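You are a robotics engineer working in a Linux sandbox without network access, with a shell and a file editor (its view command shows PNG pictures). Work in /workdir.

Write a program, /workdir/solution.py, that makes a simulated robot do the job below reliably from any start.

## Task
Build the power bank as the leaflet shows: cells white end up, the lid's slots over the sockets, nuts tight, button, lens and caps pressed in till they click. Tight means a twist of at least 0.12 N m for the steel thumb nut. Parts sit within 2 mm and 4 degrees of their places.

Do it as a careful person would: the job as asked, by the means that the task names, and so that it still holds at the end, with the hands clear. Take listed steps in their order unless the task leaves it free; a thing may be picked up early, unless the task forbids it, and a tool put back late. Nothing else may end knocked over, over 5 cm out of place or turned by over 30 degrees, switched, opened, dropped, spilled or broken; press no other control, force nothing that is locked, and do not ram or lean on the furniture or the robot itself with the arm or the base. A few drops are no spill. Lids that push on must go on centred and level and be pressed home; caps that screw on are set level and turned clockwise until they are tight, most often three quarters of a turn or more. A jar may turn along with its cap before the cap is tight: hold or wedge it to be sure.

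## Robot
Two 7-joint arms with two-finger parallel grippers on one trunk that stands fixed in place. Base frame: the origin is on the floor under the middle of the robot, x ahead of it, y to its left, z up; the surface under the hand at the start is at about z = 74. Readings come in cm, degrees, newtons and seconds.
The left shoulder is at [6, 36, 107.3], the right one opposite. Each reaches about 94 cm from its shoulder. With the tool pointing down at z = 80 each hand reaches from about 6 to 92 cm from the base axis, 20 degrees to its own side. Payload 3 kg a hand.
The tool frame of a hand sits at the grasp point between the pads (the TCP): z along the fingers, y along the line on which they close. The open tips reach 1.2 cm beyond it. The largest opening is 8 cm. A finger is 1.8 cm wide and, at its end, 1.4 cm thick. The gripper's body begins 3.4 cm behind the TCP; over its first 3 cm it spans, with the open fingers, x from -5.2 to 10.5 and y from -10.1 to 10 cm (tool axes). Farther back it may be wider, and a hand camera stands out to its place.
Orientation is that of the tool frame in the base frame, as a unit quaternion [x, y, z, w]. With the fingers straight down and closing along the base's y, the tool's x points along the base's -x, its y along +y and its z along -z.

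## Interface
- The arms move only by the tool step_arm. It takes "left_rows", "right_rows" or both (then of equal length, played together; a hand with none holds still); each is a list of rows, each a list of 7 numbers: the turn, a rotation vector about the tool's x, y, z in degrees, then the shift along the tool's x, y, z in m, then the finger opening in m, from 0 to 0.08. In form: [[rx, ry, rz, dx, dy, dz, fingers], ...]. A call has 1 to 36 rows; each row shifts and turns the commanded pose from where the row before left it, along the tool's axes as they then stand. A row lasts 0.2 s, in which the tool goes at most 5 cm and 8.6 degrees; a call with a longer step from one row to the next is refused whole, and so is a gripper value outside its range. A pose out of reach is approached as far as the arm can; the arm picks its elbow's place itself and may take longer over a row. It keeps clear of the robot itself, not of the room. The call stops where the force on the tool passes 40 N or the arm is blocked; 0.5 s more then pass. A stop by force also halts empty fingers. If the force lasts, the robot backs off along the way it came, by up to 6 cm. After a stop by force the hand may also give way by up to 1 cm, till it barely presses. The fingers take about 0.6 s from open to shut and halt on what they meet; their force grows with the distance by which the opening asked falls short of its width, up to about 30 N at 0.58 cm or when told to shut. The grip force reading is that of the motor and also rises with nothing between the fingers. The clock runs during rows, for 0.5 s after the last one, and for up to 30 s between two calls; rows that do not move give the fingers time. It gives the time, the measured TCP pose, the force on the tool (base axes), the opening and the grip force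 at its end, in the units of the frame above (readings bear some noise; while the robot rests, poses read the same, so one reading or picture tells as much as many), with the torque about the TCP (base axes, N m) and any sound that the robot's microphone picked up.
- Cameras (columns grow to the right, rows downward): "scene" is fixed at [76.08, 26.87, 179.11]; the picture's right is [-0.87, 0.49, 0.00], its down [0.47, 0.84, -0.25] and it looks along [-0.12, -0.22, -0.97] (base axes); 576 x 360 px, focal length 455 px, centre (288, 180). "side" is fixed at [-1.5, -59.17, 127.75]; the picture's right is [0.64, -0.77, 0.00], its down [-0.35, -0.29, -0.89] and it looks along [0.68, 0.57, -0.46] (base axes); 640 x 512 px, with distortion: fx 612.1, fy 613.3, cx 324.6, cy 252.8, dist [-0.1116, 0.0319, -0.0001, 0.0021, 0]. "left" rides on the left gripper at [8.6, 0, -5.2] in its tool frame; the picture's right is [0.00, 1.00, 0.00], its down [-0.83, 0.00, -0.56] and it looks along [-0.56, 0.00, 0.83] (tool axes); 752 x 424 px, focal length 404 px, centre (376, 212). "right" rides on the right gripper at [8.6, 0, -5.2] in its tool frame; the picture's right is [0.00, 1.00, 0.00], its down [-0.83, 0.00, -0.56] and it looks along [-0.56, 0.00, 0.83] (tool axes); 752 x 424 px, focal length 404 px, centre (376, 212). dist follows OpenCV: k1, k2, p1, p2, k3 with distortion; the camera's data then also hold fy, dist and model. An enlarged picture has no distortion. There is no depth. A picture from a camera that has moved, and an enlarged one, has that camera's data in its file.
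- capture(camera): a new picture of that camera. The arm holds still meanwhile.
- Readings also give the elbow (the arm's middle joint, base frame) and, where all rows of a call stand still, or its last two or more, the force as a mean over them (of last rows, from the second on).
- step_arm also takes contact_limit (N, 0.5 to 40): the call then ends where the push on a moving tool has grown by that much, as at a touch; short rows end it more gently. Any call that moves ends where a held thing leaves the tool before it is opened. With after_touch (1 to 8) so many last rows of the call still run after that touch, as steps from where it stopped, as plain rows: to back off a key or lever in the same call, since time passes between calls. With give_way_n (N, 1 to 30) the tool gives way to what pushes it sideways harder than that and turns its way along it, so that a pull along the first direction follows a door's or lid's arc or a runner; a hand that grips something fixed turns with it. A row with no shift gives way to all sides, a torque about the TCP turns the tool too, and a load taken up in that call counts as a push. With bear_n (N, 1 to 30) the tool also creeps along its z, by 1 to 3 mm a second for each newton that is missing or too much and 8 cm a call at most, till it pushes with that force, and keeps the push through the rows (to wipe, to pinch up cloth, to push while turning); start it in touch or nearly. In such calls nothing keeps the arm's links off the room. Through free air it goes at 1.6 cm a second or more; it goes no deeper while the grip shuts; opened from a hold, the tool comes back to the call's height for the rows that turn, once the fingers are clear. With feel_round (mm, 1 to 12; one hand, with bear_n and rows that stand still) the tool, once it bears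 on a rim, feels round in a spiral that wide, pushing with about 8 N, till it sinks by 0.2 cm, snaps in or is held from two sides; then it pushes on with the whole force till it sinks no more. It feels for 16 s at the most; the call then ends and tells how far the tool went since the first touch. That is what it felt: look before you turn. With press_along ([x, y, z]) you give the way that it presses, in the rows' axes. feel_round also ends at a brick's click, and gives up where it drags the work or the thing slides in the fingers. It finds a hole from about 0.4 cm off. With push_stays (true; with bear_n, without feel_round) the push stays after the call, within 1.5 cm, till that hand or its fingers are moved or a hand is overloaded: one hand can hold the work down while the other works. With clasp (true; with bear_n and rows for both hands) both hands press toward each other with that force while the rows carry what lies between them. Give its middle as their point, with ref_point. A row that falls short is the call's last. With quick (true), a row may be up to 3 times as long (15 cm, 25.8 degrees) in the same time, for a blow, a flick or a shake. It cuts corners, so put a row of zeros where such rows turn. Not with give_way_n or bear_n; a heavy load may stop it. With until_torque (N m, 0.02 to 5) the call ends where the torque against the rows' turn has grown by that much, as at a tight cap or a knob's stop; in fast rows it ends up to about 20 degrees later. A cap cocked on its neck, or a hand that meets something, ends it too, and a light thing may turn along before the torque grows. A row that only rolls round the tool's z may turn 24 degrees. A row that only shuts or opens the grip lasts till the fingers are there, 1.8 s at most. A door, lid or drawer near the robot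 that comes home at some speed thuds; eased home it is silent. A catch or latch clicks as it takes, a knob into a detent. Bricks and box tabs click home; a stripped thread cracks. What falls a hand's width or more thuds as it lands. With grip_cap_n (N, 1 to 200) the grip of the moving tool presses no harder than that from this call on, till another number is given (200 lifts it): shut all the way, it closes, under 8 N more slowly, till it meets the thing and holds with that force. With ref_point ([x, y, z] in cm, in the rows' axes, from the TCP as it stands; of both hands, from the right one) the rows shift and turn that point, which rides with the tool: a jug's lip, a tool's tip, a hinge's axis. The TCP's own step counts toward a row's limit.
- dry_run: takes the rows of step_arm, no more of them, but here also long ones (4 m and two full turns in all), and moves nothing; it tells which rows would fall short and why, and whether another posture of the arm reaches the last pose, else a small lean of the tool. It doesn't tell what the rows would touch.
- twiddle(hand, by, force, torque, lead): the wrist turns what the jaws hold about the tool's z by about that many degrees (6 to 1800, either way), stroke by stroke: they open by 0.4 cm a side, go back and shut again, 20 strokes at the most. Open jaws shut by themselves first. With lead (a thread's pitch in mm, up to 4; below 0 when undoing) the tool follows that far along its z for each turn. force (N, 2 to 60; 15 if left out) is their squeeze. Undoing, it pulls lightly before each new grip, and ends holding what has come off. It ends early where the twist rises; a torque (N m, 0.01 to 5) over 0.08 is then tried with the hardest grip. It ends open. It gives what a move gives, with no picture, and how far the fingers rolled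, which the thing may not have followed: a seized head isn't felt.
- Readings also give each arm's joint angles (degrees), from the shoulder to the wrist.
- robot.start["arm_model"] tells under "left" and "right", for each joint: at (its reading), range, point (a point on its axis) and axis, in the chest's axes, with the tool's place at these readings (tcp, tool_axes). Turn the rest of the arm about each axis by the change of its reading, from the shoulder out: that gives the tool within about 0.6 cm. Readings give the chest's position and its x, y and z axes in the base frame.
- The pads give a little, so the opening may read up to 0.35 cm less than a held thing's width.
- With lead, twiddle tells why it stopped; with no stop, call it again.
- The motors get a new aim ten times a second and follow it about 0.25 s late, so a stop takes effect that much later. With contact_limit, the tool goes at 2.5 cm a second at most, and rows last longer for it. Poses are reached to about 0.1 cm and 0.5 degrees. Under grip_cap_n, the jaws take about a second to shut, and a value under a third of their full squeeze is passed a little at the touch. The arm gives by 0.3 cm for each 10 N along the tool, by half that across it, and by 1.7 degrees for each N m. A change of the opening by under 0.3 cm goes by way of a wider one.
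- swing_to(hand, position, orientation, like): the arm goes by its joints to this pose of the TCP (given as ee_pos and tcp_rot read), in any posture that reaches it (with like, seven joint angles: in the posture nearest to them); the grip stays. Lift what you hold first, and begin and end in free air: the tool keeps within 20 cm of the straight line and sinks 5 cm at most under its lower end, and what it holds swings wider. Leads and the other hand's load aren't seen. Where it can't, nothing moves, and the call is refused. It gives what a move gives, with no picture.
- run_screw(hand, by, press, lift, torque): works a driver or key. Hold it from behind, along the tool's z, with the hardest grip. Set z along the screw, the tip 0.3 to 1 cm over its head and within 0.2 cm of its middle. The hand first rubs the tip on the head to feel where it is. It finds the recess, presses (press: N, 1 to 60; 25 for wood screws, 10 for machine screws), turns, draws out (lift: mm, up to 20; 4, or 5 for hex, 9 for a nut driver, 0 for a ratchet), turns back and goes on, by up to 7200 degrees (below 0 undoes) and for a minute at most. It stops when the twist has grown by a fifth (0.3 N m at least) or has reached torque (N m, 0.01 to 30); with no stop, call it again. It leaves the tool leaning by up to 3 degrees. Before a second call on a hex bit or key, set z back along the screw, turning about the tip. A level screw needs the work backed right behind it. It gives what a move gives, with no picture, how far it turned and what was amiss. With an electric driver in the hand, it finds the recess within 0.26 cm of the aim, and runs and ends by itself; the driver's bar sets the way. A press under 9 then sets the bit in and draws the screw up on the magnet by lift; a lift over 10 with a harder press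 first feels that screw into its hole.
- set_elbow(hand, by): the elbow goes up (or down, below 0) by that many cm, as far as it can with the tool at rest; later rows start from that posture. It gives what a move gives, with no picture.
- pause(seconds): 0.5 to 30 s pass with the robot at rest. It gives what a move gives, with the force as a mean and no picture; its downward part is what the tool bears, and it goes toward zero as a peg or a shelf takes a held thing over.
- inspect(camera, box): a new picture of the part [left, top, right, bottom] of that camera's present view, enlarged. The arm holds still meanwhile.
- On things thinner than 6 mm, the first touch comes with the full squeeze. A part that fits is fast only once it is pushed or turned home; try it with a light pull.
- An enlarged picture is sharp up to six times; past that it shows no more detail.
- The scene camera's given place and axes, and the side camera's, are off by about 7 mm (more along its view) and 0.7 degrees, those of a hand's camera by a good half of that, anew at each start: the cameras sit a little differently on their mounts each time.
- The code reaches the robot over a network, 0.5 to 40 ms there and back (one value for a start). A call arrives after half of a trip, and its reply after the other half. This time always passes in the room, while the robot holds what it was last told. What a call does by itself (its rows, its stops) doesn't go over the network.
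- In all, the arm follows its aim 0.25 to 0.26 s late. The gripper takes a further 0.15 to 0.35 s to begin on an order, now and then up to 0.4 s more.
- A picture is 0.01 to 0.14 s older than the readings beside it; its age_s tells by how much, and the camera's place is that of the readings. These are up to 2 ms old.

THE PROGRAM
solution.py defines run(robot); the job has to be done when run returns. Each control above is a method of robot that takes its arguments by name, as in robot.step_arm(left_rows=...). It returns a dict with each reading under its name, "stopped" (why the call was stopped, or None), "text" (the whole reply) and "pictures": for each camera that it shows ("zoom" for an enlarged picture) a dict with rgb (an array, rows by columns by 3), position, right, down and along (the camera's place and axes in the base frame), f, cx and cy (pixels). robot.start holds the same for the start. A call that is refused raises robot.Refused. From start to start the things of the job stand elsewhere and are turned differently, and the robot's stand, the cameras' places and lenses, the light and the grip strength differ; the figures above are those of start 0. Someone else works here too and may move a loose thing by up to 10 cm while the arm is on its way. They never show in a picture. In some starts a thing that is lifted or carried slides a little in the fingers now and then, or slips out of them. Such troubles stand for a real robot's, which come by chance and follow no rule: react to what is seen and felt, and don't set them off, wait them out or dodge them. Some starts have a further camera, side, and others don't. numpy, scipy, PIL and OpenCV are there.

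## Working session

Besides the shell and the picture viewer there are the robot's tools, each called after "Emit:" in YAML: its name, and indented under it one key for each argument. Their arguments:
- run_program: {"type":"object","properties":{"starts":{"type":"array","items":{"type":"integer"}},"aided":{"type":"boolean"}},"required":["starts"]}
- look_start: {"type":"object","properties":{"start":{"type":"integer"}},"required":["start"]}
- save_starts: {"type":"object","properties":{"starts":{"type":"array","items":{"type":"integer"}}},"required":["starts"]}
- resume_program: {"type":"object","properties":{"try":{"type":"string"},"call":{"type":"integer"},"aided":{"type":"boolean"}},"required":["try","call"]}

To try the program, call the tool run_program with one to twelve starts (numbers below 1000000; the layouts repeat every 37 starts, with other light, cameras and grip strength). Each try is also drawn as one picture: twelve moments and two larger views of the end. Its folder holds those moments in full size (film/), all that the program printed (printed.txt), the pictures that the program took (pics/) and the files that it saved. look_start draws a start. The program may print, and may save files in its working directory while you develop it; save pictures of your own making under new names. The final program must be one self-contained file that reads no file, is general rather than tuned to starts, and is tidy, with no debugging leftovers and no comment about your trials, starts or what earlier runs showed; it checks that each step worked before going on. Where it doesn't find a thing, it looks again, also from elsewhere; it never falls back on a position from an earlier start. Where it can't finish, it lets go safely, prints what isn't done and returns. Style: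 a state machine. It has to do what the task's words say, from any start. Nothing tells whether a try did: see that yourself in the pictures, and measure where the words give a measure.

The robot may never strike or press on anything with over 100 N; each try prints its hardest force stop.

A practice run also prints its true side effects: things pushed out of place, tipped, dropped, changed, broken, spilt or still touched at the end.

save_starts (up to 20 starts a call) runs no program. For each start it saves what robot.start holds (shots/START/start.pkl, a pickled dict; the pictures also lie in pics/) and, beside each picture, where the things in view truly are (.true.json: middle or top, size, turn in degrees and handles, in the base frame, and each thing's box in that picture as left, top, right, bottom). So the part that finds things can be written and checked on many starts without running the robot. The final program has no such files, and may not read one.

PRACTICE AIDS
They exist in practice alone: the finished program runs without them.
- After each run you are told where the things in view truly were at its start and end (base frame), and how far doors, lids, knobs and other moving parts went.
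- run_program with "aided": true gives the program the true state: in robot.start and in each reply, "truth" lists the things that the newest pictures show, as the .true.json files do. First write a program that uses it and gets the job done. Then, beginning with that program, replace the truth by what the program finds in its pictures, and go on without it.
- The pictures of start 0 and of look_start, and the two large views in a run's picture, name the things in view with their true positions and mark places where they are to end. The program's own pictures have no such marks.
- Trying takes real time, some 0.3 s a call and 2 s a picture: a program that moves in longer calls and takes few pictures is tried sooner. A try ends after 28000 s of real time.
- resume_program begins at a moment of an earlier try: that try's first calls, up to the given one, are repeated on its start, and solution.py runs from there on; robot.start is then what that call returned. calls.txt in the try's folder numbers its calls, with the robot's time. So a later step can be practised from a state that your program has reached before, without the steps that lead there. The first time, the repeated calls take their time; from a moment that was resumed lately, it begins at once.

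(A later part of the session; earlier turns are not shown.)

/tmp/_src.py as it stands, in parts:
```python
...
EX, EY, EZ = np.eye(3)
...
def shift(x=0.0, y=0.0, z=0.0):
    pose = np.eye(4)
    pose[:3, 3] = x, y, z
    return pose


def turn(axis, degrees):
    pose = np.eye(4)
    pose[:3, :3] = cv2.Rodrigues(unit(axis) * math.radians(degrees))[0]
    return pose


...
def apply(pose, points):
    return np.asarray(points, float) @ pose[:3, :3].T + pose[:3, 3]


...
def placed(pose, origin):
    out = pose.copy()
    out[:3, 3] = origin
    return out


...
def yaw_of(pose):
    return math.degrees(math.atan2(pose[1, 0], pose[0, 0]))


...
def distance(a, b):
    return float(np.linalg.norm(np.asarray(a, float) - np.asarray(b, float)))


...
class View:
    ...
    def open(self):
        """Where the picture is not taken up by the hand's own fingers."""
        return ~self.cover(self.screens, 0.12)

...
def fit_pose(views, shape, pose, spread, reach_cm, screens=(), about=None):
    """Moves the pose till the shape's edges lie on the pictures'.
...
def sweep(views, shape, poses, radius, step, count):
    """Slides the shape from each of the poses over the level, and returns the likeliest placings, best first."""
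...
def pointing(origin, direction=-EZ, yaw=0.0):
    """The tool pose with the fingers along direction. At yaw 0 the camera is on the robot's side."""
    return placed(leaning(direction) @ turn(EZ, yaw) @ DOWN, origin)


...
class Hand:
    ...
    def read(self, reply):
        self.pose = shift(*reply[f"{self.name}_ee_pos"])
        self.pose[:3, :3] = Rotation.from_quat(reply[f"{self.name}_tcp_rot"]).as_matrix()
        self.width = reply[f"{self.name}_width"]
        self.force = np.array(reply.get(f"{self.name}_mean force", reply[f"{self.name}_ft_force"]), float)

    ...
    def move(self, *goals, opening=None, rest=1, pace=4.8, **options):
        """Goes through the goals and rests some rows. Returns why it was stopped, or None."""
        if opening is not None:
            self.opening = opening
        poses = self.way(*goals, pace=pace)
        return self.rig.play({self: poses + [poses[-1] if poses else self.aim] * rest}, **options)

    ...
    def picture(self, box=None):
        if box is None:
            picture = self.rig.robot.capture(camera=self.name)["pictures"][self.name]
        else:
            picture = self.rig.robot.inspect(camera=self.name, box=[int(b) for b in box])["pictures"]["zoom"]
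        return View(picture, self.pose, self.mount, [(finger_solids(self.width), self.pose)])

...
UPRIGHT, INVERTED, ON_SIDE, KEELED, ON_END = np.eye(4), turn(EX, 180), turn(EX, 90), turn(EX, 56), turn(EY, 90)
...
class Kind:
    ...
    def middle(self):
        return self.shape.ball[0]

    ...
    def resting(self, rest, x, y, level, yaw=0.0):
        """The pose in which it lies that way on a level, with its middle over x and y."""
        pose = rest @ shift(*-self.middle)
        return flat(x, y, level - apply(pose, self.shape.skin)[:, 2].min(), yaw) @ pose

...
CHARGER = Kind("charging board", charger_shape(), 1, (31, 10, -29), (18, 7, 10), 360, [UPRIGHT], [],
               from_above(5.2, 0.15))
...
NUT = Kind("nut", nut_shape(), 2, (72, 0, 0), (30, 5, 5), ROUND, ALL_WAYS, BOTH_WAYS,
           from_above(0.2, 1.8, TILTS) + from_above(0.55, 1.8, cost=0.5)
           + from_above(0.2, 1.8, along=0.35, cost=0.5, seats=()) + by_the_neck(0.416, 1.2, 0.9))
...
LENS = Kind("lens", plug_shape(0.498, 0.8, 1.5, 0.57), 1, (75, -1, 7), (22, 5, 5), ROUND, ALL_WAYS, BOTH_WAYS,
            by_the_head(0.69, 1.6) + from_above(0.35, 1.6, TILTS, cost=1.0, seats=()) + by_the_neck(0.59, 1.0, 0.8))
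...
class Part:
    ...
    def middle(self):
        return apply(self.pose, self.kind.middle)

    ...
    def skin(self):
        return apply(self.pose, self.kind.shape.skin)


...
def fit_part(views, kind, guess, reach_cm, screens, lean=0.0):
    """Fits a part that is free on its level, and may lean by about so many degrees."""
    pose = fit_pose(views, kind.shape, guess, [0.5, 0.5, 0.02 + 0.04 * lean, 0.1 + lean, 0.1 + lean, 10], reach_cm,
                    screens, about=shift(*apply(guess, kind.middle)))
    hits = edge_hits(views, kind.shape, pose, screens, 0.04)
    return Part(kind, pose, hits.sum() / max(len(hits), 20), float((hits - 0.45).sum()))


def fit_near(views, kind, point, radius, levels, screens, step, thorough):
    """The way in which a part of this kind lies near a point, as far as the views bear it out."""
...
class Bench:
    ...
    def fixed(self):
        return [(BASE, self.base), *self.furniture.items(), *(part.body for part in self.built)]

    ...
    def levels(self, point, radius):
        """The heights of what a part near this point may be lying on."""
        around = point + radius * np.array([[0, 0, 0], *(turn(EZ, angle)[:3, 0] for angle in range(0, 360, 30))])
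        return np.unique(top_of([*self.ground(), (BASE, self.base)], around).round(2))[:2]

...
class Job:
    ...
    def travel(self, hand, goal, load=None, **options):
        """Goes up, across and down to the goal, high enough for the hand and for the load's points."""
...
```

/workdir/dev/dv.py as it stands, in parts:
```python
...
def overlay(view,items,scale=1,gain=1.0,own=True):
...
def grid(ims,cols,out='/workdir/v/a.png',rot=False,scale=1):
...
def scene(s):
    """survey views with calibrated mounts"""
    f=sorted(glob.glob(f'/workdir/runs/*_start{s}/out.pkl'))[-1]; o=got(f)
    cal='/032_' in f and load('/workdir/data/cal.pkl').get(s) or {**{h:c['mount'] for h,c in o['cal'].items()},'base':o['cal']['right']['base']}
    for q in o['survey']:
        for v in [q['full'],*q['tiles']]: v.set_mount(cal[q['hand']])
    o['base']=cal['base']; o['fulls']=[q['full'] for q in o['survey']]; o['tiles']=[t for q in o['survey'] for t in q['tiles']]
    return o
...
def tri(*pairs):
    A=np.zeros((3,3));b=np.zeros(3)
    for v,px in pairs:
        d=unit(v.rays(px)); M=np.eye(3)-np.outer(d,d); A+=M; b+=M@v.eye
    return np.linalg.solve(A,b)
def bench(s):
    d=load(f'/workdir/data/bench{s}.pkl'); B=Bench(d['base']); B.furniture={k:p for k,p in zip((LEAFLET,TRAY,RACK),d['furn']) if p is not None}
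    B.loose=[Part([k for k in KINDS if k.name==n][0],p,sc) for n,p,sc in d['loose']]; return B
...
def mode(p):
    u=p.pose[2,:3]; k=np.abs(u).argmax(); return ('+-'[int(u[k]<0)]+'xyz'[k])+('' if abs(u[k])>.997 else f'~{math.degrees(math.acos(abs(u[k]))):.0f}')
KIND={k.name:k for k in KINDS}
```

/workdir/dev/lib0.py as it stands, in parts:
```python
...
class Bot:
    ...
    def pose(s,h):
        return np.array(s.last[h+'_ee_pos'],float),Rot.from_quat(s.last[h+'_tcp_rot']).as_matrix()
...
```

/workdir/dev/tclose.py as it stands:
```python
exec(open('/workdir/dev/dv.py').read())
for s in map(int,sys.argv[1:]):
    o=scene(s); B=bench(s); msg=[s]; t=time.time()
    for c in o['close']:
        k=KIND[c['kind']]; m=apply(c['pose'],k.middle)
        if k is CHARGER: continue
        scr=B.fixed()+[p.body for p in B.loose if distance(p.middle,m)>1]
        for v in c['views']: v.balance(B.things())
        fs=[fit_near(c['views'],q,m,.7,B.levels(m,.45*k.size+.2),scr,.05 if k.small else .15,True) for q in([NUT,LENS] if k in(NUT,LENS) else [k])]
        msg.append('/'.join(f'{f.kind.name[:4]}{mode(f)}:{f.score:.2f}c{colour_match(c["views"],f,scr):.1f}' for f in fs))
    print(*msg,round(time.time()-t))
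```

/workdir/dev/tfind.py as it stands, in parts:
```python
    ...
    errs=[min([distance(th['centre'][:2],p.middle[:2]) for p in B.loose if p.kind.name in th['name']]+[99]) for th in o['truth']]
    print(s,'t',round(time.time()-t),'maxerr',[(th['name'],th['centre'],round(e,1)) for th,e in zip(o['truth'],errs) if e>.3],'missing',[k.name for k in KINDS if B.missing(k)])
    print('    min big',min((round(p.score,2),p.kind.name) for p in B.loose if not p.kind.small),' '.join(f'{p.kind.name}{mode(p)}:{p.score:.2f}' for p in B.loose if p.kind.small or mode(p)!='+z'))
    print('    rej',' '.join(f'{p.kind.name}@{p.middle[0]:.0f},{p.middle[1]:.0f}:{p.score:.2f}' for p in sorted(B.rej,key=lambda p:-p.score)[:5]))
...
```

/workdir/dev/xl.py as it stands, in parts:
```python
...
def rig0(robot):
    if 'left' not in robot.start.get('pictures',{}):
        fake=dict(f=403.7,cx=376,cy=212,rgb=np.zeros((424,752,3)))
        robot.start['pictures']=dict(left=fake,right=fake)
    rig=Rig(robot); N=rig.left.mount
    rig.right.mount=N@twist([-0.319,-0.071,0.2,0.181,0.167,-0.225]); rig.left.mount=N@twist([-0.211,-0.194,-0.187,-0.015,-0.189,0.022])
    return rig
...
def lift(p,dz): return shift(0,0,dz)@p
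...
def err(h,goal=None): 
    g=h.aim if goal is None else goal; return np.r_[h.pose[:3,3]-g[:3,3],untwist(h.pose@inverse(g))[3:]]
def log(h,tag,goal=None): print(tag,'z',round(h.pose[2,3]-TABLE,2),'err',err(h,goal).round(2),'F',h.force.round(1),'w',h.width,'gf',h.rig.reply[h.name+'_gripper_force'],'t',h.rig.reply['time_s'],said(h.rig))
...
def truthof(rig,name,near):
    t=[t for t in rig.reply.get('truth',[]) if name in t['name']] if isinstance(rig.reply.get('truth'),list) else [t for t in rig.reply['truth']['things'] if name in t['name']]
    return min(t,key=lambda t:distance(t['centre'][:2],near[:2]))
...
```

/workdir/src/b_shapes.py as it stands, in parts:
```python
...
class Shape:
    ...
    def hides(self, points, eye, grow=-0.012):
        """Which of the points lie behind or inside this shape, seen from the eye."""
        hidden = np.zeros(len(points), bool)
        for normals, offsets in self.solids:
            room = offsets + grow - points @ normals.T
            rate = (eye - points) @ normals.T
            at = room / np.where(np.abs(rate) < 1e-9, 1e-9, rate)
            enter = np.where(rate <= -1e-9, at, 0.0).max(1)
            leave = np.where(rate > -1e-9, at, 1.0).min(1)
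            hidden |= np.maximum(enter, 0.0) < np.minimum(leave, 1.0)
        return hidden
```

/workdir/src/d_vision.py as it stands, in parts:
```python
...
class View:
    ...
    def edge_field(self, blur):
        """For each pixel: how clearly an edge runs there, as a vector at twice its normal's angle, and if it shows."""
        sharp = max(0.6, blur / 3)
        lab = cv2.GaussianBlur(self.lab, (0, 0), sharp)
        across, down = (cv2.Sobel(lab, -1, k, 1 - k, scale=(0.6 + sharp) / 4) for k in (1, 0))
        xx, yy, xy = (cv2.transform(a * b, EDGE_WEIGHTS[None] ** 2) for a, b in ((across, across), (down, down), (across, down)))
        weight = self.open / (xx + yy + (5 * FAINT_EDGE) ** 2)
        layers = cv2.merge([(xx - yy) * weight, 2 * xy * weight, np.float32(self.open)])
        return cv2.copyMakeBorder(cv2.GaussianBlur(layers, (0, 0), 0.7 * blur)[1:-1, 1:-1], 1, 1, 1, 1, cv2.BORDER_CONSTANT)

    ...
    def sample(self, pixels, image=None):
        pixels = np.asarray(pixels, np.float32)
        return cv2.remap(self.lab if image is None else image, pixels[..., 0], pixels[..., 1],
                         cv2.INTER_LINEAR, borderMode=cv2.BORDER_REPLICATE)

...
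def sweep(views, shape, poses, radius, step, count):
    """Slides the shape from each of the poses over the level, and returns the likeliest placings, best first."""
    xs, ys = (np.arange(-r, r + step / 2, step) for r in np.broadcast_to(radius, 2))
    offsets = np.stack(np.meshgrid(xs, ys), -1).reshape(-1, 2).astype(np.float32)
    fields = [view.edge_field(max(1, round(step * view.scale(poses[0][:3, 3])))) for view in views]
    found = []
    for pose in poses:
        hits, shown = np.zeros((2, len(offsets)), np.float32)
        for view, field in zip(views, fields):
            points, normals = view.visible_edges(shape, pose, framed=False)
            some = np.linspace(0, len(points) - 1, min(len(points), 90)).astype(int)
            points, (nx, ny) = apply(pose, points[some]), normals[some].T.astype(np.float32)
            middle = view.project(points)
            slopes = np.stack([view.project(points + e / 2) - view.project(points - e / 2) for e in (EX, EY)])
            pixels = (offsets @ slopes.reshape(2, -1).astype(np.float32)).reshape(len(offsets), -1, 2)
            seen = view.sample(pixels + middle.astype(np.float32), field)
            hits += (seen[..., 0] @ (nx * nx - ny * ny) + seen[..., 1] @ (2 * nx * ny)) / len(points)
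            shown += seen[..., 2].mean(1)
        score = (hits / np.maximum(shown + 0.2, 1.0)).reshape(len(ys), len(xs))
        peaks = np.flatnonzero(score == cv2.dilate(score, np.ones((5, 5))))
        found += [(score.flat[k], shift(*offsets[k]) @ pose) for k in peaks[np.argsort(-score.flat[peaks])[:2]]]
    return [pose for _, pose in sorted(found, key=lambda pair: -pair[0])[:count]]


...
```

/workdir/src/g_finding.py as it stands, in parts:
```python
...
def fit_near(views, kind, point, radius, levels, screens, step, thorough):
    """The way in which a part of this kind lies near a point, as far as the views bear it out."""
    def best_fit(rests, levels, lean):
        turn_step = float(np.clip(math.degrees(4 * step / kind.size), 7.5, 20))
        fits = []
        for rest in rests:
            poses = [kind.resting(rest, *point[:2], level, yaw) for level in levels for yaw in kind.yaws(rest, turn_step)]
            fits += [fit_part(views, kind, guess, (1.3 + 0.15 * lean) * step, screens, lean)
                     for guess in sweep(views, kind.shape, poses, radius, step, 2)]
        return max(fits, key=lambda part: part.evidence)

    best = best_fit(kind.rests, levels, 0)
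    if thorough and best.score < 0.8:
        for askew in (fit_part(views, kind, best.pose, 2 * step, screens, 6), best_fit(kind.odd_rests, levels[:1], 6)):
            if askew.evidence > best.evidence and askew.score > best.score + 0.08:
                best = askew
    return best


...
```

```bash
cd /workdir; export OMP_NUM_THREADS=1; cat > /tmp/o.py <<'E'
exec(open('/workdir/dev/dv.py').read())
o=scene(205); B=bench(205); print([t for t in o['truth'] if 'nut' in t['name']])
c=[c for c in o['close'] if c['kind']=='nut'][0]; vs=c['views']; m=apply(c['pose'],NUT.middle); print(m)
m=tri((vs[0],np.array([230,126])/.6),(vs[1],np.array([677-451,124])/.6)); print(m)
res=[]
for t in range(50,131,20):
  for yaw in range(0,360,20):
    P=shift(*m)@turn(EZ,yaw)@turn(EX,t)@shift(*-NUT.middle)
    res.append(fit_part(vs,NUT,P,.2,[],10))
res.sort(key=lambda p:-p.evidence)
for p in res[:5]: print(p.score,p.evidence,mode(p),p.pose[:3,2],p.middle,p.skin[:,2].min())
grid([overlay(v,[res[0].body],gain=1.2) for v in vs],2)
E
python3 /tmp/o.py
```

```text
[{'name': 'steel thumb nut', 'centre': [75.9, -54.1, 74.9], 'size': [1.8, 1.8, 1.3], 'yaw': 39.0, 'tilt': 90, 'foot_top_z': [73.6, 76.1]}, {'name': 'steel thumb nut', 'centre': [71.8, -50.1, 74.8], 'size': [1.8, 1.8, 1.3], 'yaw': -36.0, 'tilt': 33, 'foot_top_z': [73.6, 76.0]}]
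[ 75.904 -54.066  74.869]
[ 75.824 -54.037  74.764]
0.74009085 120.38771057128906 +y [-0.629  0.778  0.001] [ 75.881 -54.111  74.782] 73.9133231471834
0.6233362 70.02781677246094 +y~5 [-0.681  0.726  0.093] [ 75.889 -54.094  74.767] 73.87695093110175
0.59083354 57.88258361816406 +y [-0.696  0.714  0.071] [ 75.882 -54.092  74.77 ] 73.88436070192327
0.56606543 40.855045318603516 +y~38 [-0.538 -0.596  0.596] [ 75.726 -53.934  74.771] 73.9036890308772
0.51169944 23.137292861938477 +y~13 [-0.753  0.62   0.219] [ 75.935 -54.055  74.711] 73.80044715369164
```

View /workdir/v/a.png

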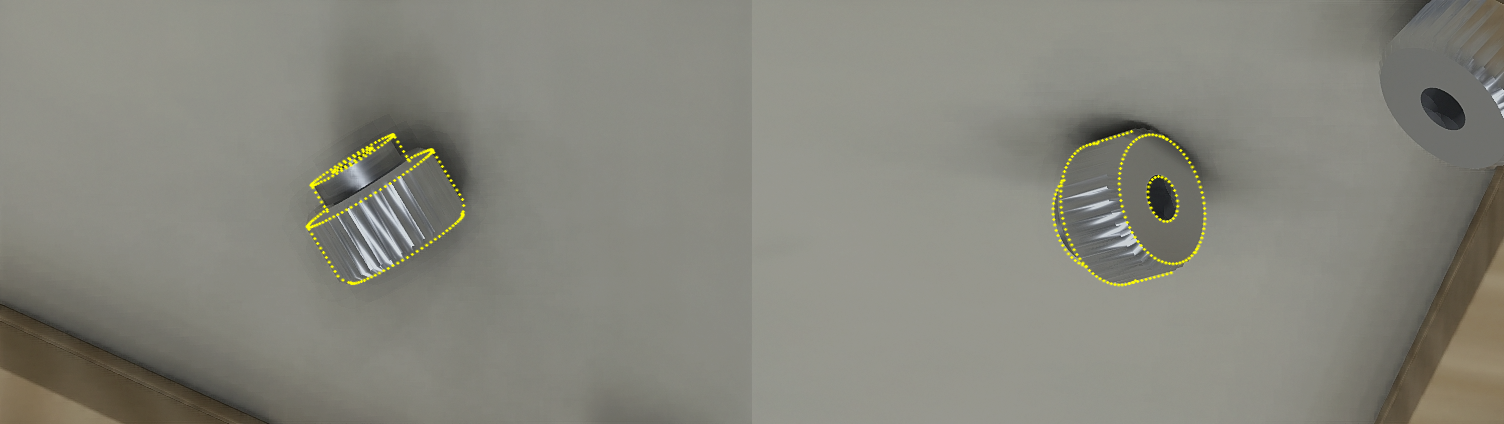

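```bash
cd /workdir; export OMP_NUM_THREADS=1; cat > /tmp/o.py <<'E'
exec(open('/workdir/dev/dv.py').read())
for s in map(int,sys.argv[1:]):
    o=scene(s); B=bench(s); msg=[s]
    for c in o['close']:
        k=KIND[c['kind']]; m=apply(c['pose'],k.middle)
        if k is CHARGER: continue
        if k is NUT and s in (200,205,202,191) : ks=[NUT,LENS]
        else: ks=[k]
        scr=B.fixed()+[p.body for p in B.loose if distance(p.middle,m)>1]
        f=max([fit_near(c['views'],q,m,.7,B.levels(m,.45*k.size+.2),scr,.05 if k.small else .15,False) for q in ks],key=lambda f:f.score)
        if f.score>.7:
            P=fit_pose(c['views'],f.kind.shape,f.pose,[.2,.2,.2,.3,.3,3],.1,scr)
            hand='L' if distance(c['views'][0].tool@o['cal']['left']['mount'],c['views'][0].pose)<1e-6 else 'R'
            msg.append(f"{hand}{f.kind.name[:3]}@{m[0]:.0f},{m[1]:.0f}:{P[2,3]-f.pose[2,3]:+.2f}({f.pose[2,3]-f.kind.resting(placed(f.pose,(0,0,0)),0,0,74)[2,3]:+.2f})")
    print(*msg, [ (o['cal']['left']['base']-o['cal']['right']['base'])[:3,3].round(3)])
E
python3 /tmp/o.py 200 205 191 > /tmp/a.txt & python3 /tmp/o.py 202 198 199 207 > /tmp/b.txt; wait; cat /tmp/a.txt /tmp/b.txt
```

```text
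200 Rcon@62,-48:+0.03(+0.02) Rnut@65,-38:+0.02(+0.02) Rnut@56,-21:+0.01(+0.01) Rlen@88,-16:+0.02(+0.01) Rbut@63,-11:+0.03(+0.02) [array([-0.018,  0.011,  0.011])]
205 Rcap@56,-50:+0.04(+0.02) Rcon@57,-40:-0.02(-0.03) Rbut@57,-23:-0.02(-0.01) Rcon@69,-19:-0.02(-0.02) Rcap@62,-17:-0.01(-0.01) Rlen@62,-6:-0.03(-0.03) [array([-0.024, -0.003, -0.004])]
191 Rbut@67,-45:+0.01(+0.01) Rlen@50,-30:-0.02(-0.01) Rcon@44,-24:+0.01(+0.00) Rnut@50,-9:-0.00(-0.00) Lcap@59,4:+0.04(+0.02) Lnut@59,9:-0.02(-0.01) [array([ 0.007,  0.016, -0.007])]
202 Rbut@88,-55:-0.00(-0.00) Rcap@80,-53:+0.06(+0.01) Rlen@55,-48:+0.02(+0.01) Rnut@54,-20:-0.01(-0.01) Rcap@66,-8:+0.10(+0.02) [array([ 0.016, -0.015, -0.014])]
198 Rcap@59,-53:+0.05(+0.03) Rnut@54,-47:+0.01(+0.00) Rbut@88,-42:-0.01(-0.01) Rcon@48,-31:+0.00(+0.00) Rlen@55,-30:-0.00(-0.00) Rcon@44,-18:-0.01(-0.01) Rcap@74,-15:-0.06(-0.02) Rnut@59,-10:-0.02(-0.01) [array([-0.011, -0.02 , -0.005])]
199 Rcon@66,-59:+0.02(+0.01) Rbut@51,-40:-0.01(-0.01) Rnut@52,-38:+0.00(+0.00) Rlen@46,-36:+0.02(+0.01) Rcap@51,-33:+0.08(+0.03) Rnut@86,-21:-0.01(-0.01) Rcap@62,-14:+0.07(+0.03) [array([ 0.015, -0.005,  0.004])]
207 Rcap@57,-60:+0.05(+0.03) Rlen@68,-55:+0.00(+0.00) Rcon@83,-55:-0.01(+0.00) Rbut@66,-54:+0.02(+0.01) Rnut@46,-32:-0.01(-0.00) Lnut@56,-7:+0.02(+0.01) [array([ 0.005, -0.006, -0.001])]
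```

```bash
cd /workdir; export OMP_NUM_THREADS=1; python3 - <<'E'
p='src/g_finding.py'; s=open(p).read()
s=s.replace("""        for askew in (fit_part(views, kind, best.pose, 2 * step, screens, 6), best_fit(kind.odd_rests, levels[:1], 6)):
""","""        for askew in (fit_part(views, kind, best.pose, 2 * step, screens, 6),
                      best_fit(kind.rests + kind.odd_rests, levels[:1], 6)):
""")
s=s.replace("(1.3 + 0.15 * lean) * step","(1.3 + 0.3 * lean) * step")
open(p,'w').write(s)
p='dev/tfind.py'; s=open(p).read()
s=s.replace("print(s,'t',round(time.time()-t),","import resource; print(s,'t',round(time.time()-t),'MB',resource.getrusage(0).ru_maxrss//1000,")
s=s.replace("min((round(p.score,2)","min((round(float(p.score),2)")
open(p,'w').write(s)
E
(python3 dev/tclose.py 205 200 198; python3 -m cProfile -s tottime dev/tfind.py 197 | head -32 ) > /tmp/a.txt 2>&1 &
(python3 dev/tfind.py 205 200) > /tmp/b.txt 2>&1; wait; cat /tmp/a.txt /tmp/b.txt
```

```text
205 nut+z:0.50c0.7/lens-z:0.46c0.5 cap+z:0.85c1.0 cont+z:0.92c0.8 butt-z:0.93c0.9 cont+z:0.97c0.8 cap+z:0.77c1.0 nut-z:0.45c0.8/lens-z:0.94c0.8 nut+y:0.44c0.0/lens+y:0.31c0.0 15
200 cont+z:0.98c0.9 nut+z:0.98c0.8/lens+z:0.40c0.6 nut+z:0.89c0.8/lens+y~34:0.34c0.6 cont+z~15:0.99c0.8 nut-z:0.48c0.7/lens-z:0.93c0.8 butt-z:0.98c0.9 cap+z:0.96c1.0 cap+z:0.98c1.0 17
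198 cap+z:0.94c1.0 nut+z:0.97c0.8/lens+z:0.41c0.6 butt-z:0.97c0.9 cont+z:1.00c0.9 nut+z:0.46c0.8/lens+y~34:0.79c0.8 cont+z:0.99c0.9 cap+y:0.70c0.9 nut+z:0.98c0.9/lens+z:0.42c0.3 16
197 t 51 MB 352 maxerr [] missing []
    min big (0.73, 'contact bar') cap+z:0.97 cap+z:0.95 button-z:0.83 nut+z:0.76 lens-z:0.72 nut+z:0.69
    rej nut@51,-52:0.51 cap@35,56:0.39 cap@94,42:0.39 nut@53,-44:0.32 lens@60,-5:0.31
         11913191 function calls (11896671 primitive calls) in 52.013 seconds

   Ordered by: internal time

   ncalls  tottime  percall  cumtime  percall filename:lineno(function)
    27026   20.444    0.001   20.444    0.001 {remap}
   493835    6.351    0.000    6.351    0.000 {method 'reduce' of 'numpy.ufunc' objects}
      134    5.517    0.041   33.695    0.251 _src.py:574(sweep)
    34401    5.213    0.000   10.191    0.000 _src.py:211(hides)
    91969    1.048    0.000    1.062    0.000 _src.py:393(project)
   194412    0.701    0.000    0.742    0.000 _src.py:56(apply)
     7715    0.652    0.000    7.630    0.001 _src.py:409(shows)
     1666    0.631    0.000    1.068    0.001 _src.py:517(robust_step)
    49530    0.599    0.000    0.788    0.000 _index_tricks_impl.py:344(__getitem__)
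    14827    0.559    0.000    1.825    0.000 _src.py:185(edges)
    14827    0.430    0.000   16.077    0.001 _src.py:452(visible_edges)
   169105    0.429    0.000    0.942    0.000 _linalg.py:2623(norm)
      474    0.415    0.001    0.415    0.001 {GaussianBlur}
      554    0.378    0.001    0.378    0.001 {cvtColor}
     5957    0.315    0.000    1.520    0.000 _src.py:469(edge_strength)
       48    0.264    0.005    0.264    0.005 {imdecode}
     5957    0.258    0.000    1.912    0.000 _src.py:478(find_edges)
    42445    0.233    0.000    0.362    0.000 _src.py:49(inverse)
    49015    0.233    0.000    0.391    0.000 _shape_base_impl.py:1211(tile)
    23828    0.230    0.000    0.878    0.000 _src.py:474(<genexpr>)
    15143    0.218    0.000    0.706    0.000 numeric.py:1556(cross)
     5978    0.217    0.000   13.720    0.002 _src.py:501(match_edges)
   107861    0.209    0.000    0.209    0.000 _methods.py:98(_clip)
    92044    0.171    0.000    0.264    0.000 numeric.py:1420(normalize_axis_tuple)
205 t 51 MB 339 maxerr [('lithium cell', [82.9, 17.3, 77.2], 14.0), ('steel thumb nut', [71.8, -50.1, 74.8], 5.7)] missing ['cell']
    min big (0.46, 'cell') cap+z:0.95 nut+z:0.76 cap+z:0.71 nut+y:0.68 button-z:0.51 lens-z:0.49
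    rej lens@83,17:0.48 nut@72,-50:0.46 nut@62,-6:0.45 cap@71,15:0.43 cap@70,20:0.42
200 t 52 MB 420 maxerr [] missing []
    min big (0.61, 'socket board') contact bar+z~15:0.91 cap+z:0.83 cap+z:0.80 button-z:0.69 nut+z:0.63 lens-z:0.58 nut+z:0.58
    rej nut@88,-16:0.51 nut@39,55:0.43 lens@33,48:0.34 lens@33,32:0.32 cap@32,-21:0.28
```

```bash
cd /workdir; export OMP_NUM_THREADS=1; python3 - <<'E'
p='src/d_vision.py'; s=open(p).read()
s=s.replace("seen = view.sample(pixels + middle.astype(np.float32), field)","seen = cv2.remap(field, pixels + middle.astype(np.float32), None, cv2.INTER_NEAREST)")
s=s.replace("""        return cv2.remap(self.lab if image is None else image, pixels[..., 0], pixels[..., 1],
                         cv2.INTER_LINEAR, borderMode=cv2.BORDER_REPLICATE)""","""        return cv2.remap(self.lab if image is None else image, pixels, None, cv2.INTER_LINEAR,
                         borderMode=cv2.BORDER_REPLICATE)""")
s=s.replace("pixels = np.asarray(pixels, np.float32)\n","pixels = np.ascontiguousarray(pixels, np.float32)\n")
s=s.replace("cv2.copyMakeBorder(cv2.GaussianBlur(layers, (0, 0), 0.7 * blur)[1:-1, 1:-1], 1, 1, 1, 1, cv2.BORDER_CONSTANT)","cv2.GaussianBlur(layers, (0, 0), 0.7 * blur)")
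s=s.replace("""            hits += (seen[..., 0] @ (nx * nx - ny * ny) + seen[..., 1] @ (2 * nx * ny)) / len(points)
            shown += seen[..., 2].mean(1)
        score = (hits / np.maximum(shown + 0.2, 1.0)).reshape(len(ys), len(xs))""","""            weights = np.zeros((len(points), 3, 2), np.float32)
            weights[:, 0, 0], weights[:, 1, 0], weights[:, 2, 1] = nx * nx - ny * ny, 2 * nx * ny, 1
            sums += seen.reshape(len(offsets), -1) @ weights.reshape(-1, 2) / len(points)
        hits, shown = sums.T
        score = (hits / np.maximum(shown + 0.2, 1.0)).reshape(len(ys), len(xs))""")
s=s.replace("hits, shown = np.zeros((2, len(offsets)), np.float32)","sums = np.zeros((len(offsets), 2), np.float32)")
open(p,'w').write(s)
p='src/b_shapes.py'; s=open(p).read()
s=s.replace("""            room = offsets + grow - points @ normals.T
            rate = (eye - points) @ normals.T
            at = room / np.where(np.abs(rate) < 1e-9, 1e-9, rate)
            enter = np.where(rate <= -1e-9, at, 0.0).max(1)
            leave = np.where(rate > -1e-9, at, 1.0).min(1)
            hidden |= np.maximum(enter, 0.0) < np.minimum(leave, 1.0)
        return hidden
""","""            levels = normals @ points.T
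            rate = (normals @ eye)[:, None] - levels
            at = (offsets[:, None] + grow - levels) / np.where(np.abs(rate) < 1e-9, 1e-9, rate)
            enter = np.where(rate <= -1e-9, at, 0.0).max(0)
            leave = np.where(rate > -1e-9, at, 1.0).min(0)
            hidden |= np.maximum(enter, 0.0) < np.minimum(leave, 1.0)
        return hidden

    def holds_any(self, points, grow):
        \"\"\"Whether one of the points lies inside this shape, grown by so much.\"\"\"
        return any((normals @ points.T < offsets[:, None] + grow).all(0).any() for normals, offsets in self.solids)
""")
open(p,'w').write(s)
p='src/g_finding.py'; s=open(p).read()
s=s.replace("def best_fit(rests, levels, lean):","def best_fit(rests, levels, step, lean):")
s=s.replace("best_fit(kind.rests, levels, 0)","best_fit(kind.rests, levels, step, 0)")
s=s.replace("best_fit(kind.rests + kind.odd_rests, levels[:1], 6)","best_fit(kind.rests + kind.odd_rests, levels[:1], max(step, 0.1), 6)")
s=s.replace("(1.3 + 0.3 * lean) * step","(1.3 + 0.15 * lean) * step")
s=s.replace("np.clip(math.degrees(4 * step / kind.size), 7.5, 20)","np.clip(math.degrees(4 * step / kind.size), 7.5, 20 - lean)")
open(p,'w').write(s)
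E
(python3 dev/tclose.py 205 200 202 ) > /tmp/a.txt 2>&1 &
(python3 dev/tfind.py 197 ; python3 dev/tclose.py 197) > /tmp/b.txt 2>&1; wait; cat /tmp/a.txt /tmp/b.txt; cat runs/031_start0/printed.txt | cut -c1-220 | head -40
```

```text
205 nut+z:0.50c0.7/lens-z:0.46c0.5 cap+z:0.85c1.0 cont+z:0.92c0.8 butt-z:0.93c0.9 cont+z:0.97c0.8 cap+z:0.77c1.0 nut-z:0.45c0.7/lens-z:0.94c0.8 nut+y:0.42c0.0/lens+y:0.30c0.0 8
200 cont+z:0.98c0.9 nut+z:0.98c0.8/lens+z~18:0.49c0.2 nut+z:0.89c0.8/lens+y~34:0.34c0.6 cont+z~15:0.99c0.8 nut-z:0.48c0.7/lens-z:0.93c0.8 butt-z:0.98c0.9 cap+z:0.96c1.0 cap+z:0.98c1.0 9
202 butt-z:0.90c0.9 cap+z:0.92c1.0 nut-z:0.55c0.8/lens-z:0.92c0.8 cont+z~40:0.94c1.0 cont-z:0.67c0.8 nut+z:0.97c0.8/lens+y:0.37c0.4 cap+z:0.81c1.0 nut+y:0.46c0.2/lens+y:0.54c0.5 8
197 t 25 MB 324 maxerr [] missing []
    min big (0.73, 'contact bar') cap+z:0.97 cap+z:0.95 button-z:0.83 nut+z:0.76 lens-z:0.72 nut+z:0.69
    rej nut@51,-52:0.51 cap@94,42:0.38 nut@53,-44:0.32 lens@60,-5:0.31 lens@60,-5:0.31
197 butt-z:0.98c0.9 nut-z:0.52c0.8/lens-z:0.95c0.8 cap+z:0.92c1.0 cont+z:0.98c0.9 cap+z:0.83c1.0 cont+z:0.95c0.8 nut+z:0.96c0.8/lens+z:0.42c0.4 nut+z:0.91c0.7/lens+z:0.44c0.4 5
bu found [-0.009 -0.011  0.006  0.178  0.04  -0.   ] 0.9676114074020139
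at z 2.15 err [-0.05 -0.07  0.09  0.11 -0.11  0.11] F [ 0.2 -0.7  0.2] w 1.78 gf 0.0 t 583.3 
shut z 2.18 err [-0.05 -0.07  0.12  0.11 -0.11  0.11] F [0.1 0.  0.2] w 0.61 gf 14.7 t 585.3 
lifted z 4.03 err [ 0.02 -0.04 -0.03  0.11 -0.11  0.11] F [-0.8  1.  -0.2] w 0.61 gf 15.4 t 586.4 
None
A z 25.95 err [ 0.   -0.05 -0.05 -0.16 -0.16  0.  ] F [-0.1  0.1 -0. ] w 0.61 gf 15.0 t 591.7 
B z 25.78 err [-0.05 -0.01 -0.21  0.28 -0.28  0.05] F [ 0.7 -0.6 -0.1] w 2.6 gf 0.0 t 591.7 
ho [-0.036 -0.037 -0.041 -2.238 -0.37  -0.002] 0.9756449589287666
Bat z 25.88 err [-0.02 -0.03 -0.08  0.09 -0.44  0.01] F [-0.8 -0.3  0.4] w 2.6 gf 0.0 t 595.0 
Bshut z 25.88 err [-0.02 -0.02 -0.08 -0.4  -0.19  0.09] F [ 0.1 -0.1 -0. ] w 1.25 gf 10.5 t 596.7 
A z 25.94 err [ 0.   -0.03 -0.06 -0.16 -0.16  0.  ] F [-0.  -0.  -0.2] w 0.61 gf 15.4 t 596.7 
Bhas z 25.86 err [-0.01 -0.04 -0.1  -0.08 -0.27  0.01] F [-0.1 -0.4 -0.8] w 1.24 gf 15.0 t 599.3 
bu in hand [-0.098  0.009  0.001 -0.064 -0.229  0.   ] 0.9858691735286793
near z 11.77 err [ 0.09  0.08  0.11  0.18 -0.26 -0.  ] F [-0.4 -0.1  0.3] w 1.19 gf 13.7 t 607.4 
down z 11.09 err [-0.    0.04  0.25  0.06 -0.37  0.  ] F [-2.3 -0.6  5.4] w 1.19 gf 14.2 t 609.6 
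bu seated [-0.046  0.05   0.199 -0.161  0.506 -0.   ] 0.9258683009448943
bupress3 z 11.74 err [-0.02  0.06  0.22  0.   -0.11 -0.  ] F [-0.2 -0.3 -0.2] w 0.02 gf 23.2 t 617.8 heard: snap | stopped in row 7 (left hand): TOUCH
bupress10 z 11.74 err [-0.    0.06  0.22  0.   -0.11 -0.  ] F [-0.8  0.4  1.2] w 0.02 gf 23.8 t 619.7 stopped in row 7 (left hand): TOUCH
bupress20 z 11.71 err [ 0.04  0.05  0.19  0.   -0.34  0.11] F [-4.4  1.7 15.7] w 0.02 gf 23.9 t 622.2 
bu2 seated [ 0.071  0.009  0.177  0.106 -1.722 -0.001] 0.9764613139078053
le found [ 0.016 -0.003  0.025  0.118 -0.153 -0.   ] 0.9147367516676898
at z 2.15 err [ 0.04 -0.19 -0.03  0.    0.11 -0.23] F [1.  0.4 0.1] w 2.01 gf 0.1 t 632.5 
shut z 2.2 err [ 0.05 -0.19  0.02  0.    0.11 -0.23] F [ 0.  -0.1  0.4] w 0.88 gf 20.2 t 634.0 
lifted z 4.12 err [ 0.06 -0.12 -0.06  0.    0.11 -0.23] F [ 0.4 -0.2  0.2] w 0.87 gf 20.2 t 635.1 
None
A z 25.99 err [ 0.18 -0.23 -0.01 -0.16  0.16 -0.16] F [ 0.1 -0.1 -0.2] w 0.87 gf 20.3 t 640.4 
B z 26.13 err [-0.09 -0.08  0.13  0.   -0.09 -0.05] F [ 0.2 -0.8 -0.3] w 2.8 gf 0.1 t 640.4 
ho [-0.038 -0.002 -0.04  -0.482  0.092  0.   ] 0.8808454482577709
Bat z 25.86 err [ 0.05 -0.07 -0.12 -0.    0.31 -0.2 ] F [ 0.4 -0.3  0.4] w 2.8 gf 0.0 t 643.7 
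Bshut z 25.94 err [ 0.08 -0.09 -0.04 -0.17  0.15 -0.2 ] F [-0.1  0.   1.1] w 1.5 gf 13.2 t 645.2 
A z 25.96 err [ 0.18 -0.22 -0.04 -0.16  0.32 -0.16] F [-0.  -0.3 -1.1] w 0.87 gf 20.1 t 645.2 
Bhas z 25.88 err [ 0.07 -0.09 -0.1  -0.17  0.31 -0.2 ] F [ 0.7 -0.1 -1.1] w 1.5 gf 13.2 t 647.8 
le in hand [-0.023  0.021  0.011 -0.067 -0.404  0.   ] 0.8080082807071589
near z 11.73 err [-0.06 -0.05 -0.04  0.17  0.02 -0.  ] F [0.  0.  0.6] w 1.5 gf 12.9 t 656.0 
down z 11.73 err [-0.03 -0.07  0.78  0.17  0.02 -0.  ] F [ 0.4 -0.4  1.5] w 1.5 gf 12.9 t 657.5 stopped in row 5 (left hand): TOUCH
le seated [ 0.1    0.026  0.174 -0.115  0.12  -0.   ] 0.8470770768125236
lepress3 z 11.77 err [0.08 0.06 0.11 0.   0.   0.  ] F [ 0.6 -0.5  0.8] w 0.0 gf 24.0 t 665.5 heard: snap | stopped in row 8 (left hand): TOUCH
lepress10 z 11.77 err [ 0.07  0.07  0.11 -0.11 -0.23  0.11] F [0.2 0.3 0.9] w 0.0 gf 23.1 t 667.7 stopped in row 8 (left hand): TOUCH
lepress20 z 11.75 err [ 0.04  0.07  0.09 -0.34  0.    0.11] F [-1.1  2.1 12.5] w 0.0 gf 23.1 t 670.0 
le2 seated [0.092 0.009 0.041 0.023 0.018 0.   ] 0.9093001627883531
```

```bash
cd /workdir; grep -h -B1 -i "stopped" runs/0[12]*/printed.txt | cut -c1-250 | head -60
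```

```text
{'stopped': None, 'text': 'every row is in reach', 'every row is in reach': '', 'truth': [{'name': 'lithium cell', 'centre': [56.5, 39.7, 77.2], 'size': [1.8, 1.8, 6.5], 'yaw': 61.0, 'tilt': 0, 'foot_top_z': [74.0, 80.5]}, {'name': 'lithium cell', 'c
{'stopped': None, 'text': 'every row is in reach', 'every row is in reach': '', 'truth': [{'name': 'lithium cell', 'centre': [56.5, 39.7, 77.2], 'size': [1.8, 1.8, 6.5], 'yaw': 61.0, 'tilt': 0, 'foot_top_z': [74.0, 80.5]}, {'name': 'lithium cell', 'c
--
{'stopped': None, 'text': 'every row is in reach', 'every row is in reach': '', 'truth': [{'name': 'lithium cell', 'centre': [47.6, 21.2, 77.2], 'size': [1.8, 1.8, 6.5], 'yaw': 70.0, 'tilt': 0, 'foot_top_z': [74.0, 80.5]}, {'name': 'lithium cell', 'c
{'stopped': None, 'text': 'every row is in reach', 'every row is in reach': '', 'truth': [{'name': 'lithium cell', 'centre': [47.6, 21.2, 77.2], 'size': [1.8, 1.8, 6.5], 'yaw': 70.0, 'tilt': 0, 'foot_top_z': [74.0, 80.5]}, {'name': 'lithium cell', 'c
--
above z 2.04 err [ 0.22  0.02 -0.16  0.    0.    0.  ] F [-0.2 -0.3  0.4] w 0.0 gf 23.0 t 5.5 
touch shut z 1.24 err [0. 0. 0. 0. 0. 0.] F [ 0.   0.  -1.5] w 0.0 gf 23.7 t 8.4 stopped in row 12 (left hand): the force on the tool changed by as much as was asked; the commanded pose now lies on the row's line, as far along as the tool got
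rest z 1.24 err [ 0.01 -0.01  0.    0.    0.    0.  ] F [-0.1  0.1  0.2] w 0.0 gf 22.9 t 9.5 
touch open z 1.22 err [0. 0. 0. 0. 0. 0.] F [ 0.1  0.1 -0.2] w 2.99 gf 0.0 t 13.8 stopped in row 12 (left hand): the force on the tool changed by as much as was asked; the commanded pose now lies on the row's line, as far along as the tool got
--
dz1.3 z 9.33 err [0.05 0.04 1.45 0.   0.   0.02] F [-0.5 -0.1 -0.4] w 1.71 gf 29.8 t 85.5 
dz1.0 z 9.23 err [0.04 0.05 1.35 0.   0.   0.02] F [-1.   0.   0.1] w 1.71 gf 30.3 t 86.8 stopped in row 3 (left hand): the force on the tool changed by as much as was asked; the commanded pose now lies on the row's line, as far along as the tool got
--
c2 found [-0.018 -0.049  0.002  0.058  0.099 -0.   ] 0.26140513472075244
at z 8.57 err [0. 0. 0. 0. 0. 0.] F [-0.3 -1.   2.6] w 3.2 gf 0.0 t 133.1 stopped in row 2 (left hand): TOUCH
--
   7 t 338.8 off [ 0.2 -0.  -4.1] tilt 0 w 1.66 
   15 t 355.7 off [ -2.5  -5.2 -17.4] tilt 90 w 0.01 heard: thud | stopped in row 7 (left hand): the held thing left the tool; the commanded pose is now the measured one
--
depth 0.5 cap 200 w 1.67 28.0
   0 t 321.4 off [ -0.6   5.1 -15.3] tilt 90 w 0.0 stopped in row 1 (left hand): the held thing left the tool; the commanded pose is now the measured one
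--
b1 found [ 0.011 -0.001  0.     0.005 -0.058  0.118] 0.01626269381828423
at z 1.84 err [0. 0. 0. 0. 0. 0.] F [0.7 0.4 0.1] w 2.75 gf 0.0 t 286.7 stopped in row 2 (right hand): TOUCH
--
down z 9.0 err [-0.08 -0.13  0.53 -0.2   0.09  0.09] F [ 0.4 -0.5 -0.6] w 2.14 gf 30.0 t 308.4 
more z 8.96 err [-0.09 -0.09  0.49 -0.2   0.09  0.09] F [ 0.2 -0.4  0.2] w 2.14 gf 30.1 t 309.5 stopped in row 3 (right hand): TOUCH
--
down z 12.65 err [ 0.08  0.01  5.01 -0.16  0.04  0.01] F [-0.2  0.6 -1.2] w 5.97 gf 23.9 t 362.4 
home z 7.84 err [ 0.04 -0.04  0.2  -0.24 -0.04  0.01] F [ 0.2 -0.3 -0.1] w 5.97 gf 23.9 t 365.9 stopped in row 15 (left hand): TOUCH
--
lid seated [-0.078  0.05   0.027 -0.077  0.055  0.016] 0.9823047021208577
lid top z 10.82 err [0. 0. 0. 0. 0. 0.] F [ 0.5 -0.8 -0.5] w 0.0 gf 7.4 t 401.6 stopped in row 13 (right hand): TOUCH
--
near z 12.02 err [-0.12  0.12 -0.02  0.    0.18  0.02] F [-0.6  0.2 -0.7] w 1.73 gf 15.2 t 426.5 
down z 11.6 err [-0.1   0.05  0.56  0.    0.06  0.02] F [ 1.7 -0.7 -0.5] w 1.73 gf 15.3 t 427.9 stopped in row 5 (left hand): TOUCH
--
tw z 11.34 err [0. 0. 0. 0. 0. 0.] F [-0.1  0.1 -0. ] w 2.79 gf 0.2 t 507.8 fingers rolled: 920.0 | strokes: 6
158.79588341434305 87.28269839286804 ['stopped', 'text', 'time_s', 'chest position', 'chest axes', 'fingers rolled', 'strokes', 'truth', 'pictures'] None
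--
tw z 11.24 err [0. 0. 0. 0. 0. 0.] F [ 0.  -0.1  0.1] w 2.79 gf 0.1 t 569.0 fingers rolled: 900.0 | strokes: 6
158.21163402632413 136.67446732521057 ['stopped', 'text', 'time_s', 'chest position', 'chest axes', 'fingers rolled', 'strokes', 'truth', 'pictures'] None
--
tw z 10.89 err [0. 0. 0. 0. 0. 0.] F [-0.1  0.   0.1] w 2.72 gf 0.0 t 638.5 fingers rolled: 900.0 | strokes: 6
158.21163402632413 132.35100626945496 ['stopped', 'text', 'time_s', 'chest position', 'chest axes', 'fingers rolled', 'strokes', 'truth', 'pictures'] None
--
open yaw -19.9 T [0.01, 0.0, 0.01] F [ 0.03 -0.12 -0.67] w 2.77 gf 0.1 t 600.7  [-91.0, 86.0, -148.0]
tw yaw -21.6 T [0.01, 0.04, -0.04] F [-0.14 -0.07 -0.08] w 2.78 gf 0.0 t 612.1 fingers rolled: 1.0 | strokes: 2 | stopped: the twist at the wrist rose to the torque asked for [-90.0, 86.0, -148.0]
```

```bash
cd /workdir; export OMP_NUM_THREADS=1; cat > /tmp/o.py <<'E'
exec(open('/workdir/dev/dv.py').read())
o=scene(205); B=bench(205)
c=[c for c in o['close'] if c['kind']=='nut'][0]; vs=c['views']; m=apply(c['pose'],NUT.middle); print(m, mode(Part(NUT,c['pose'])), c['pose'][:3,2])
p=[p for p in B.loose if p.kind is NUT and distance(p.middle,m)<1][0]; print(p.middle,p.pose[:3,2])
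for lean in (2,6):
  for r in (.1,.2,.3):
    f=fit_part(vs,NUT,p.pose,r,[],lean); print(lean,r,f.score,f.pose[:3,2])
for lev in (74,73.9):
  for step in (.05,.1):
    poses=[NUT.resting(ON_SIDE,*m[:2],lev,y) for y in range(0,360,12)]
    g=sweep(vs,NUT.shape,poses,.7,step,12); print(lev,step,[(round(yaw_of(q)),round(float(fit_part(vs,NUT,q,.15,[],4).score),2)) for q in g])
E
python3 /tmp/o.py
```

```text
[ 75.904 -54.066  74.869] +y [-0.649  0.761  0.   ]
[ 75.904 -54.066  74.869] [-0.649  0.761  0.   ]
2 0.1 0.74059296 [-0.629  0.778  0.   ]
2 0.2 0.7411078 [-0.629  0.778  0.001]
2 0.3 0.740693 [-0.629  0.778  0.   ]
6 0.1 0.7400589 [-0.629  0.778  0.001]
6 0.2 0.74008363 [-0.629  0.778  0.001]
6 0.3 0.7396283 [-0.629  0.778  0.001]
74 0.05 [(-60, 0.47), (-48, 0.45), (120, 0.43), (-72, 0.44), (132, 0.42), (-36, 0.4), (-84, 0.4), (-132, 0.66), (144, 0.41), (108, 0.38), (-144, 0.74), (96, 0.37)]
74 0.1 [(-48, 0.47), (-60, 0.47), (120, 0.43), (-72, 0.44), (132, 0.41), (-144, 0.74), (-132, 0.66), (-36, 0.42), (108, 0.43), (144, 0.41), (-84, 0.4), (36, 0.52)]
73.9 0.05 [(-144, 0.74), (-132, 0.65), (-60, 0.45), (120, 0.46), (-48, 0.48), (132, 0.39), (132, 0.42), (-72, 0.46), (108, 0.42), (-36, 0.39), (-60, 0.51), (-84, 0.42)]
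73.9 0.1 [(-48, 0.45), (-60, 0.44), (-132, 0.65), (120, 0.42), (-144, 0.74), (-72, 0.46), (132, 0.41), (-36, 0.44), (108, 0.4), (144, 0.39), (-84, 0.39), (36, 0.52)]
```

```bash
cd /workdir; cat > dev/e23.py <<'E'
def run(robot):
    rig=rig0(robot); h=rig.right; rng=np.random.default_rng(1)
    bars=[t for t in robot.start['truth'] if 'bar' in t['name']]
    def e(g): return ' '.join(f'{x:+.2f}' for x in err(h,g))
    for k in range(5):
        G=pointing((60+10*rng.random(),-30+30*rng.random(),92),-EZ,rng.uniform(-60,120))
        h.move(lift(G,6),G,rest=2); print('land',e(G))
        h.move(G,rest=2); print('  same',e(G))
        for j in range(3):
            h.aim=h.pose; h.move(G,rest=2); print('  fix ',e(G))
        for j in range(1,3):
            h.move(lift(G,-1.5*j),pace=.2,contact_limit=4); print('  down',e(lift(G,-1.5*j)))
    t=min(bars,key=lambda t:distance(t['centre'][:2],(72,-5))); print(t); c=np.array(t['centre']); d=turn(EZ,t['yaw'])[:3,0]; d*=np.sign(d[0])
    G=pointing(c+[0,0,.43+1.2],-EZ,90)
    travel(h,lift(G,5),opening=0,rest=2,z=96); h.move(lift(G,-.6),pace=.3,contact_limit=2); log(h,'touch',G)
    for bear in (2,4):
        h.move(shift(*(3*d))@h.aim,pace=.4,bear_n=bear); log(h,'drag',G); h.picture(); print(truthof(rig,'bar',c))
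    h.move(lift(h.aim,5)); h.picture(); print(truthof(rig,'bar',c))
E
dev/mk dev/e23.py
```

```text
1395 solution.py
```

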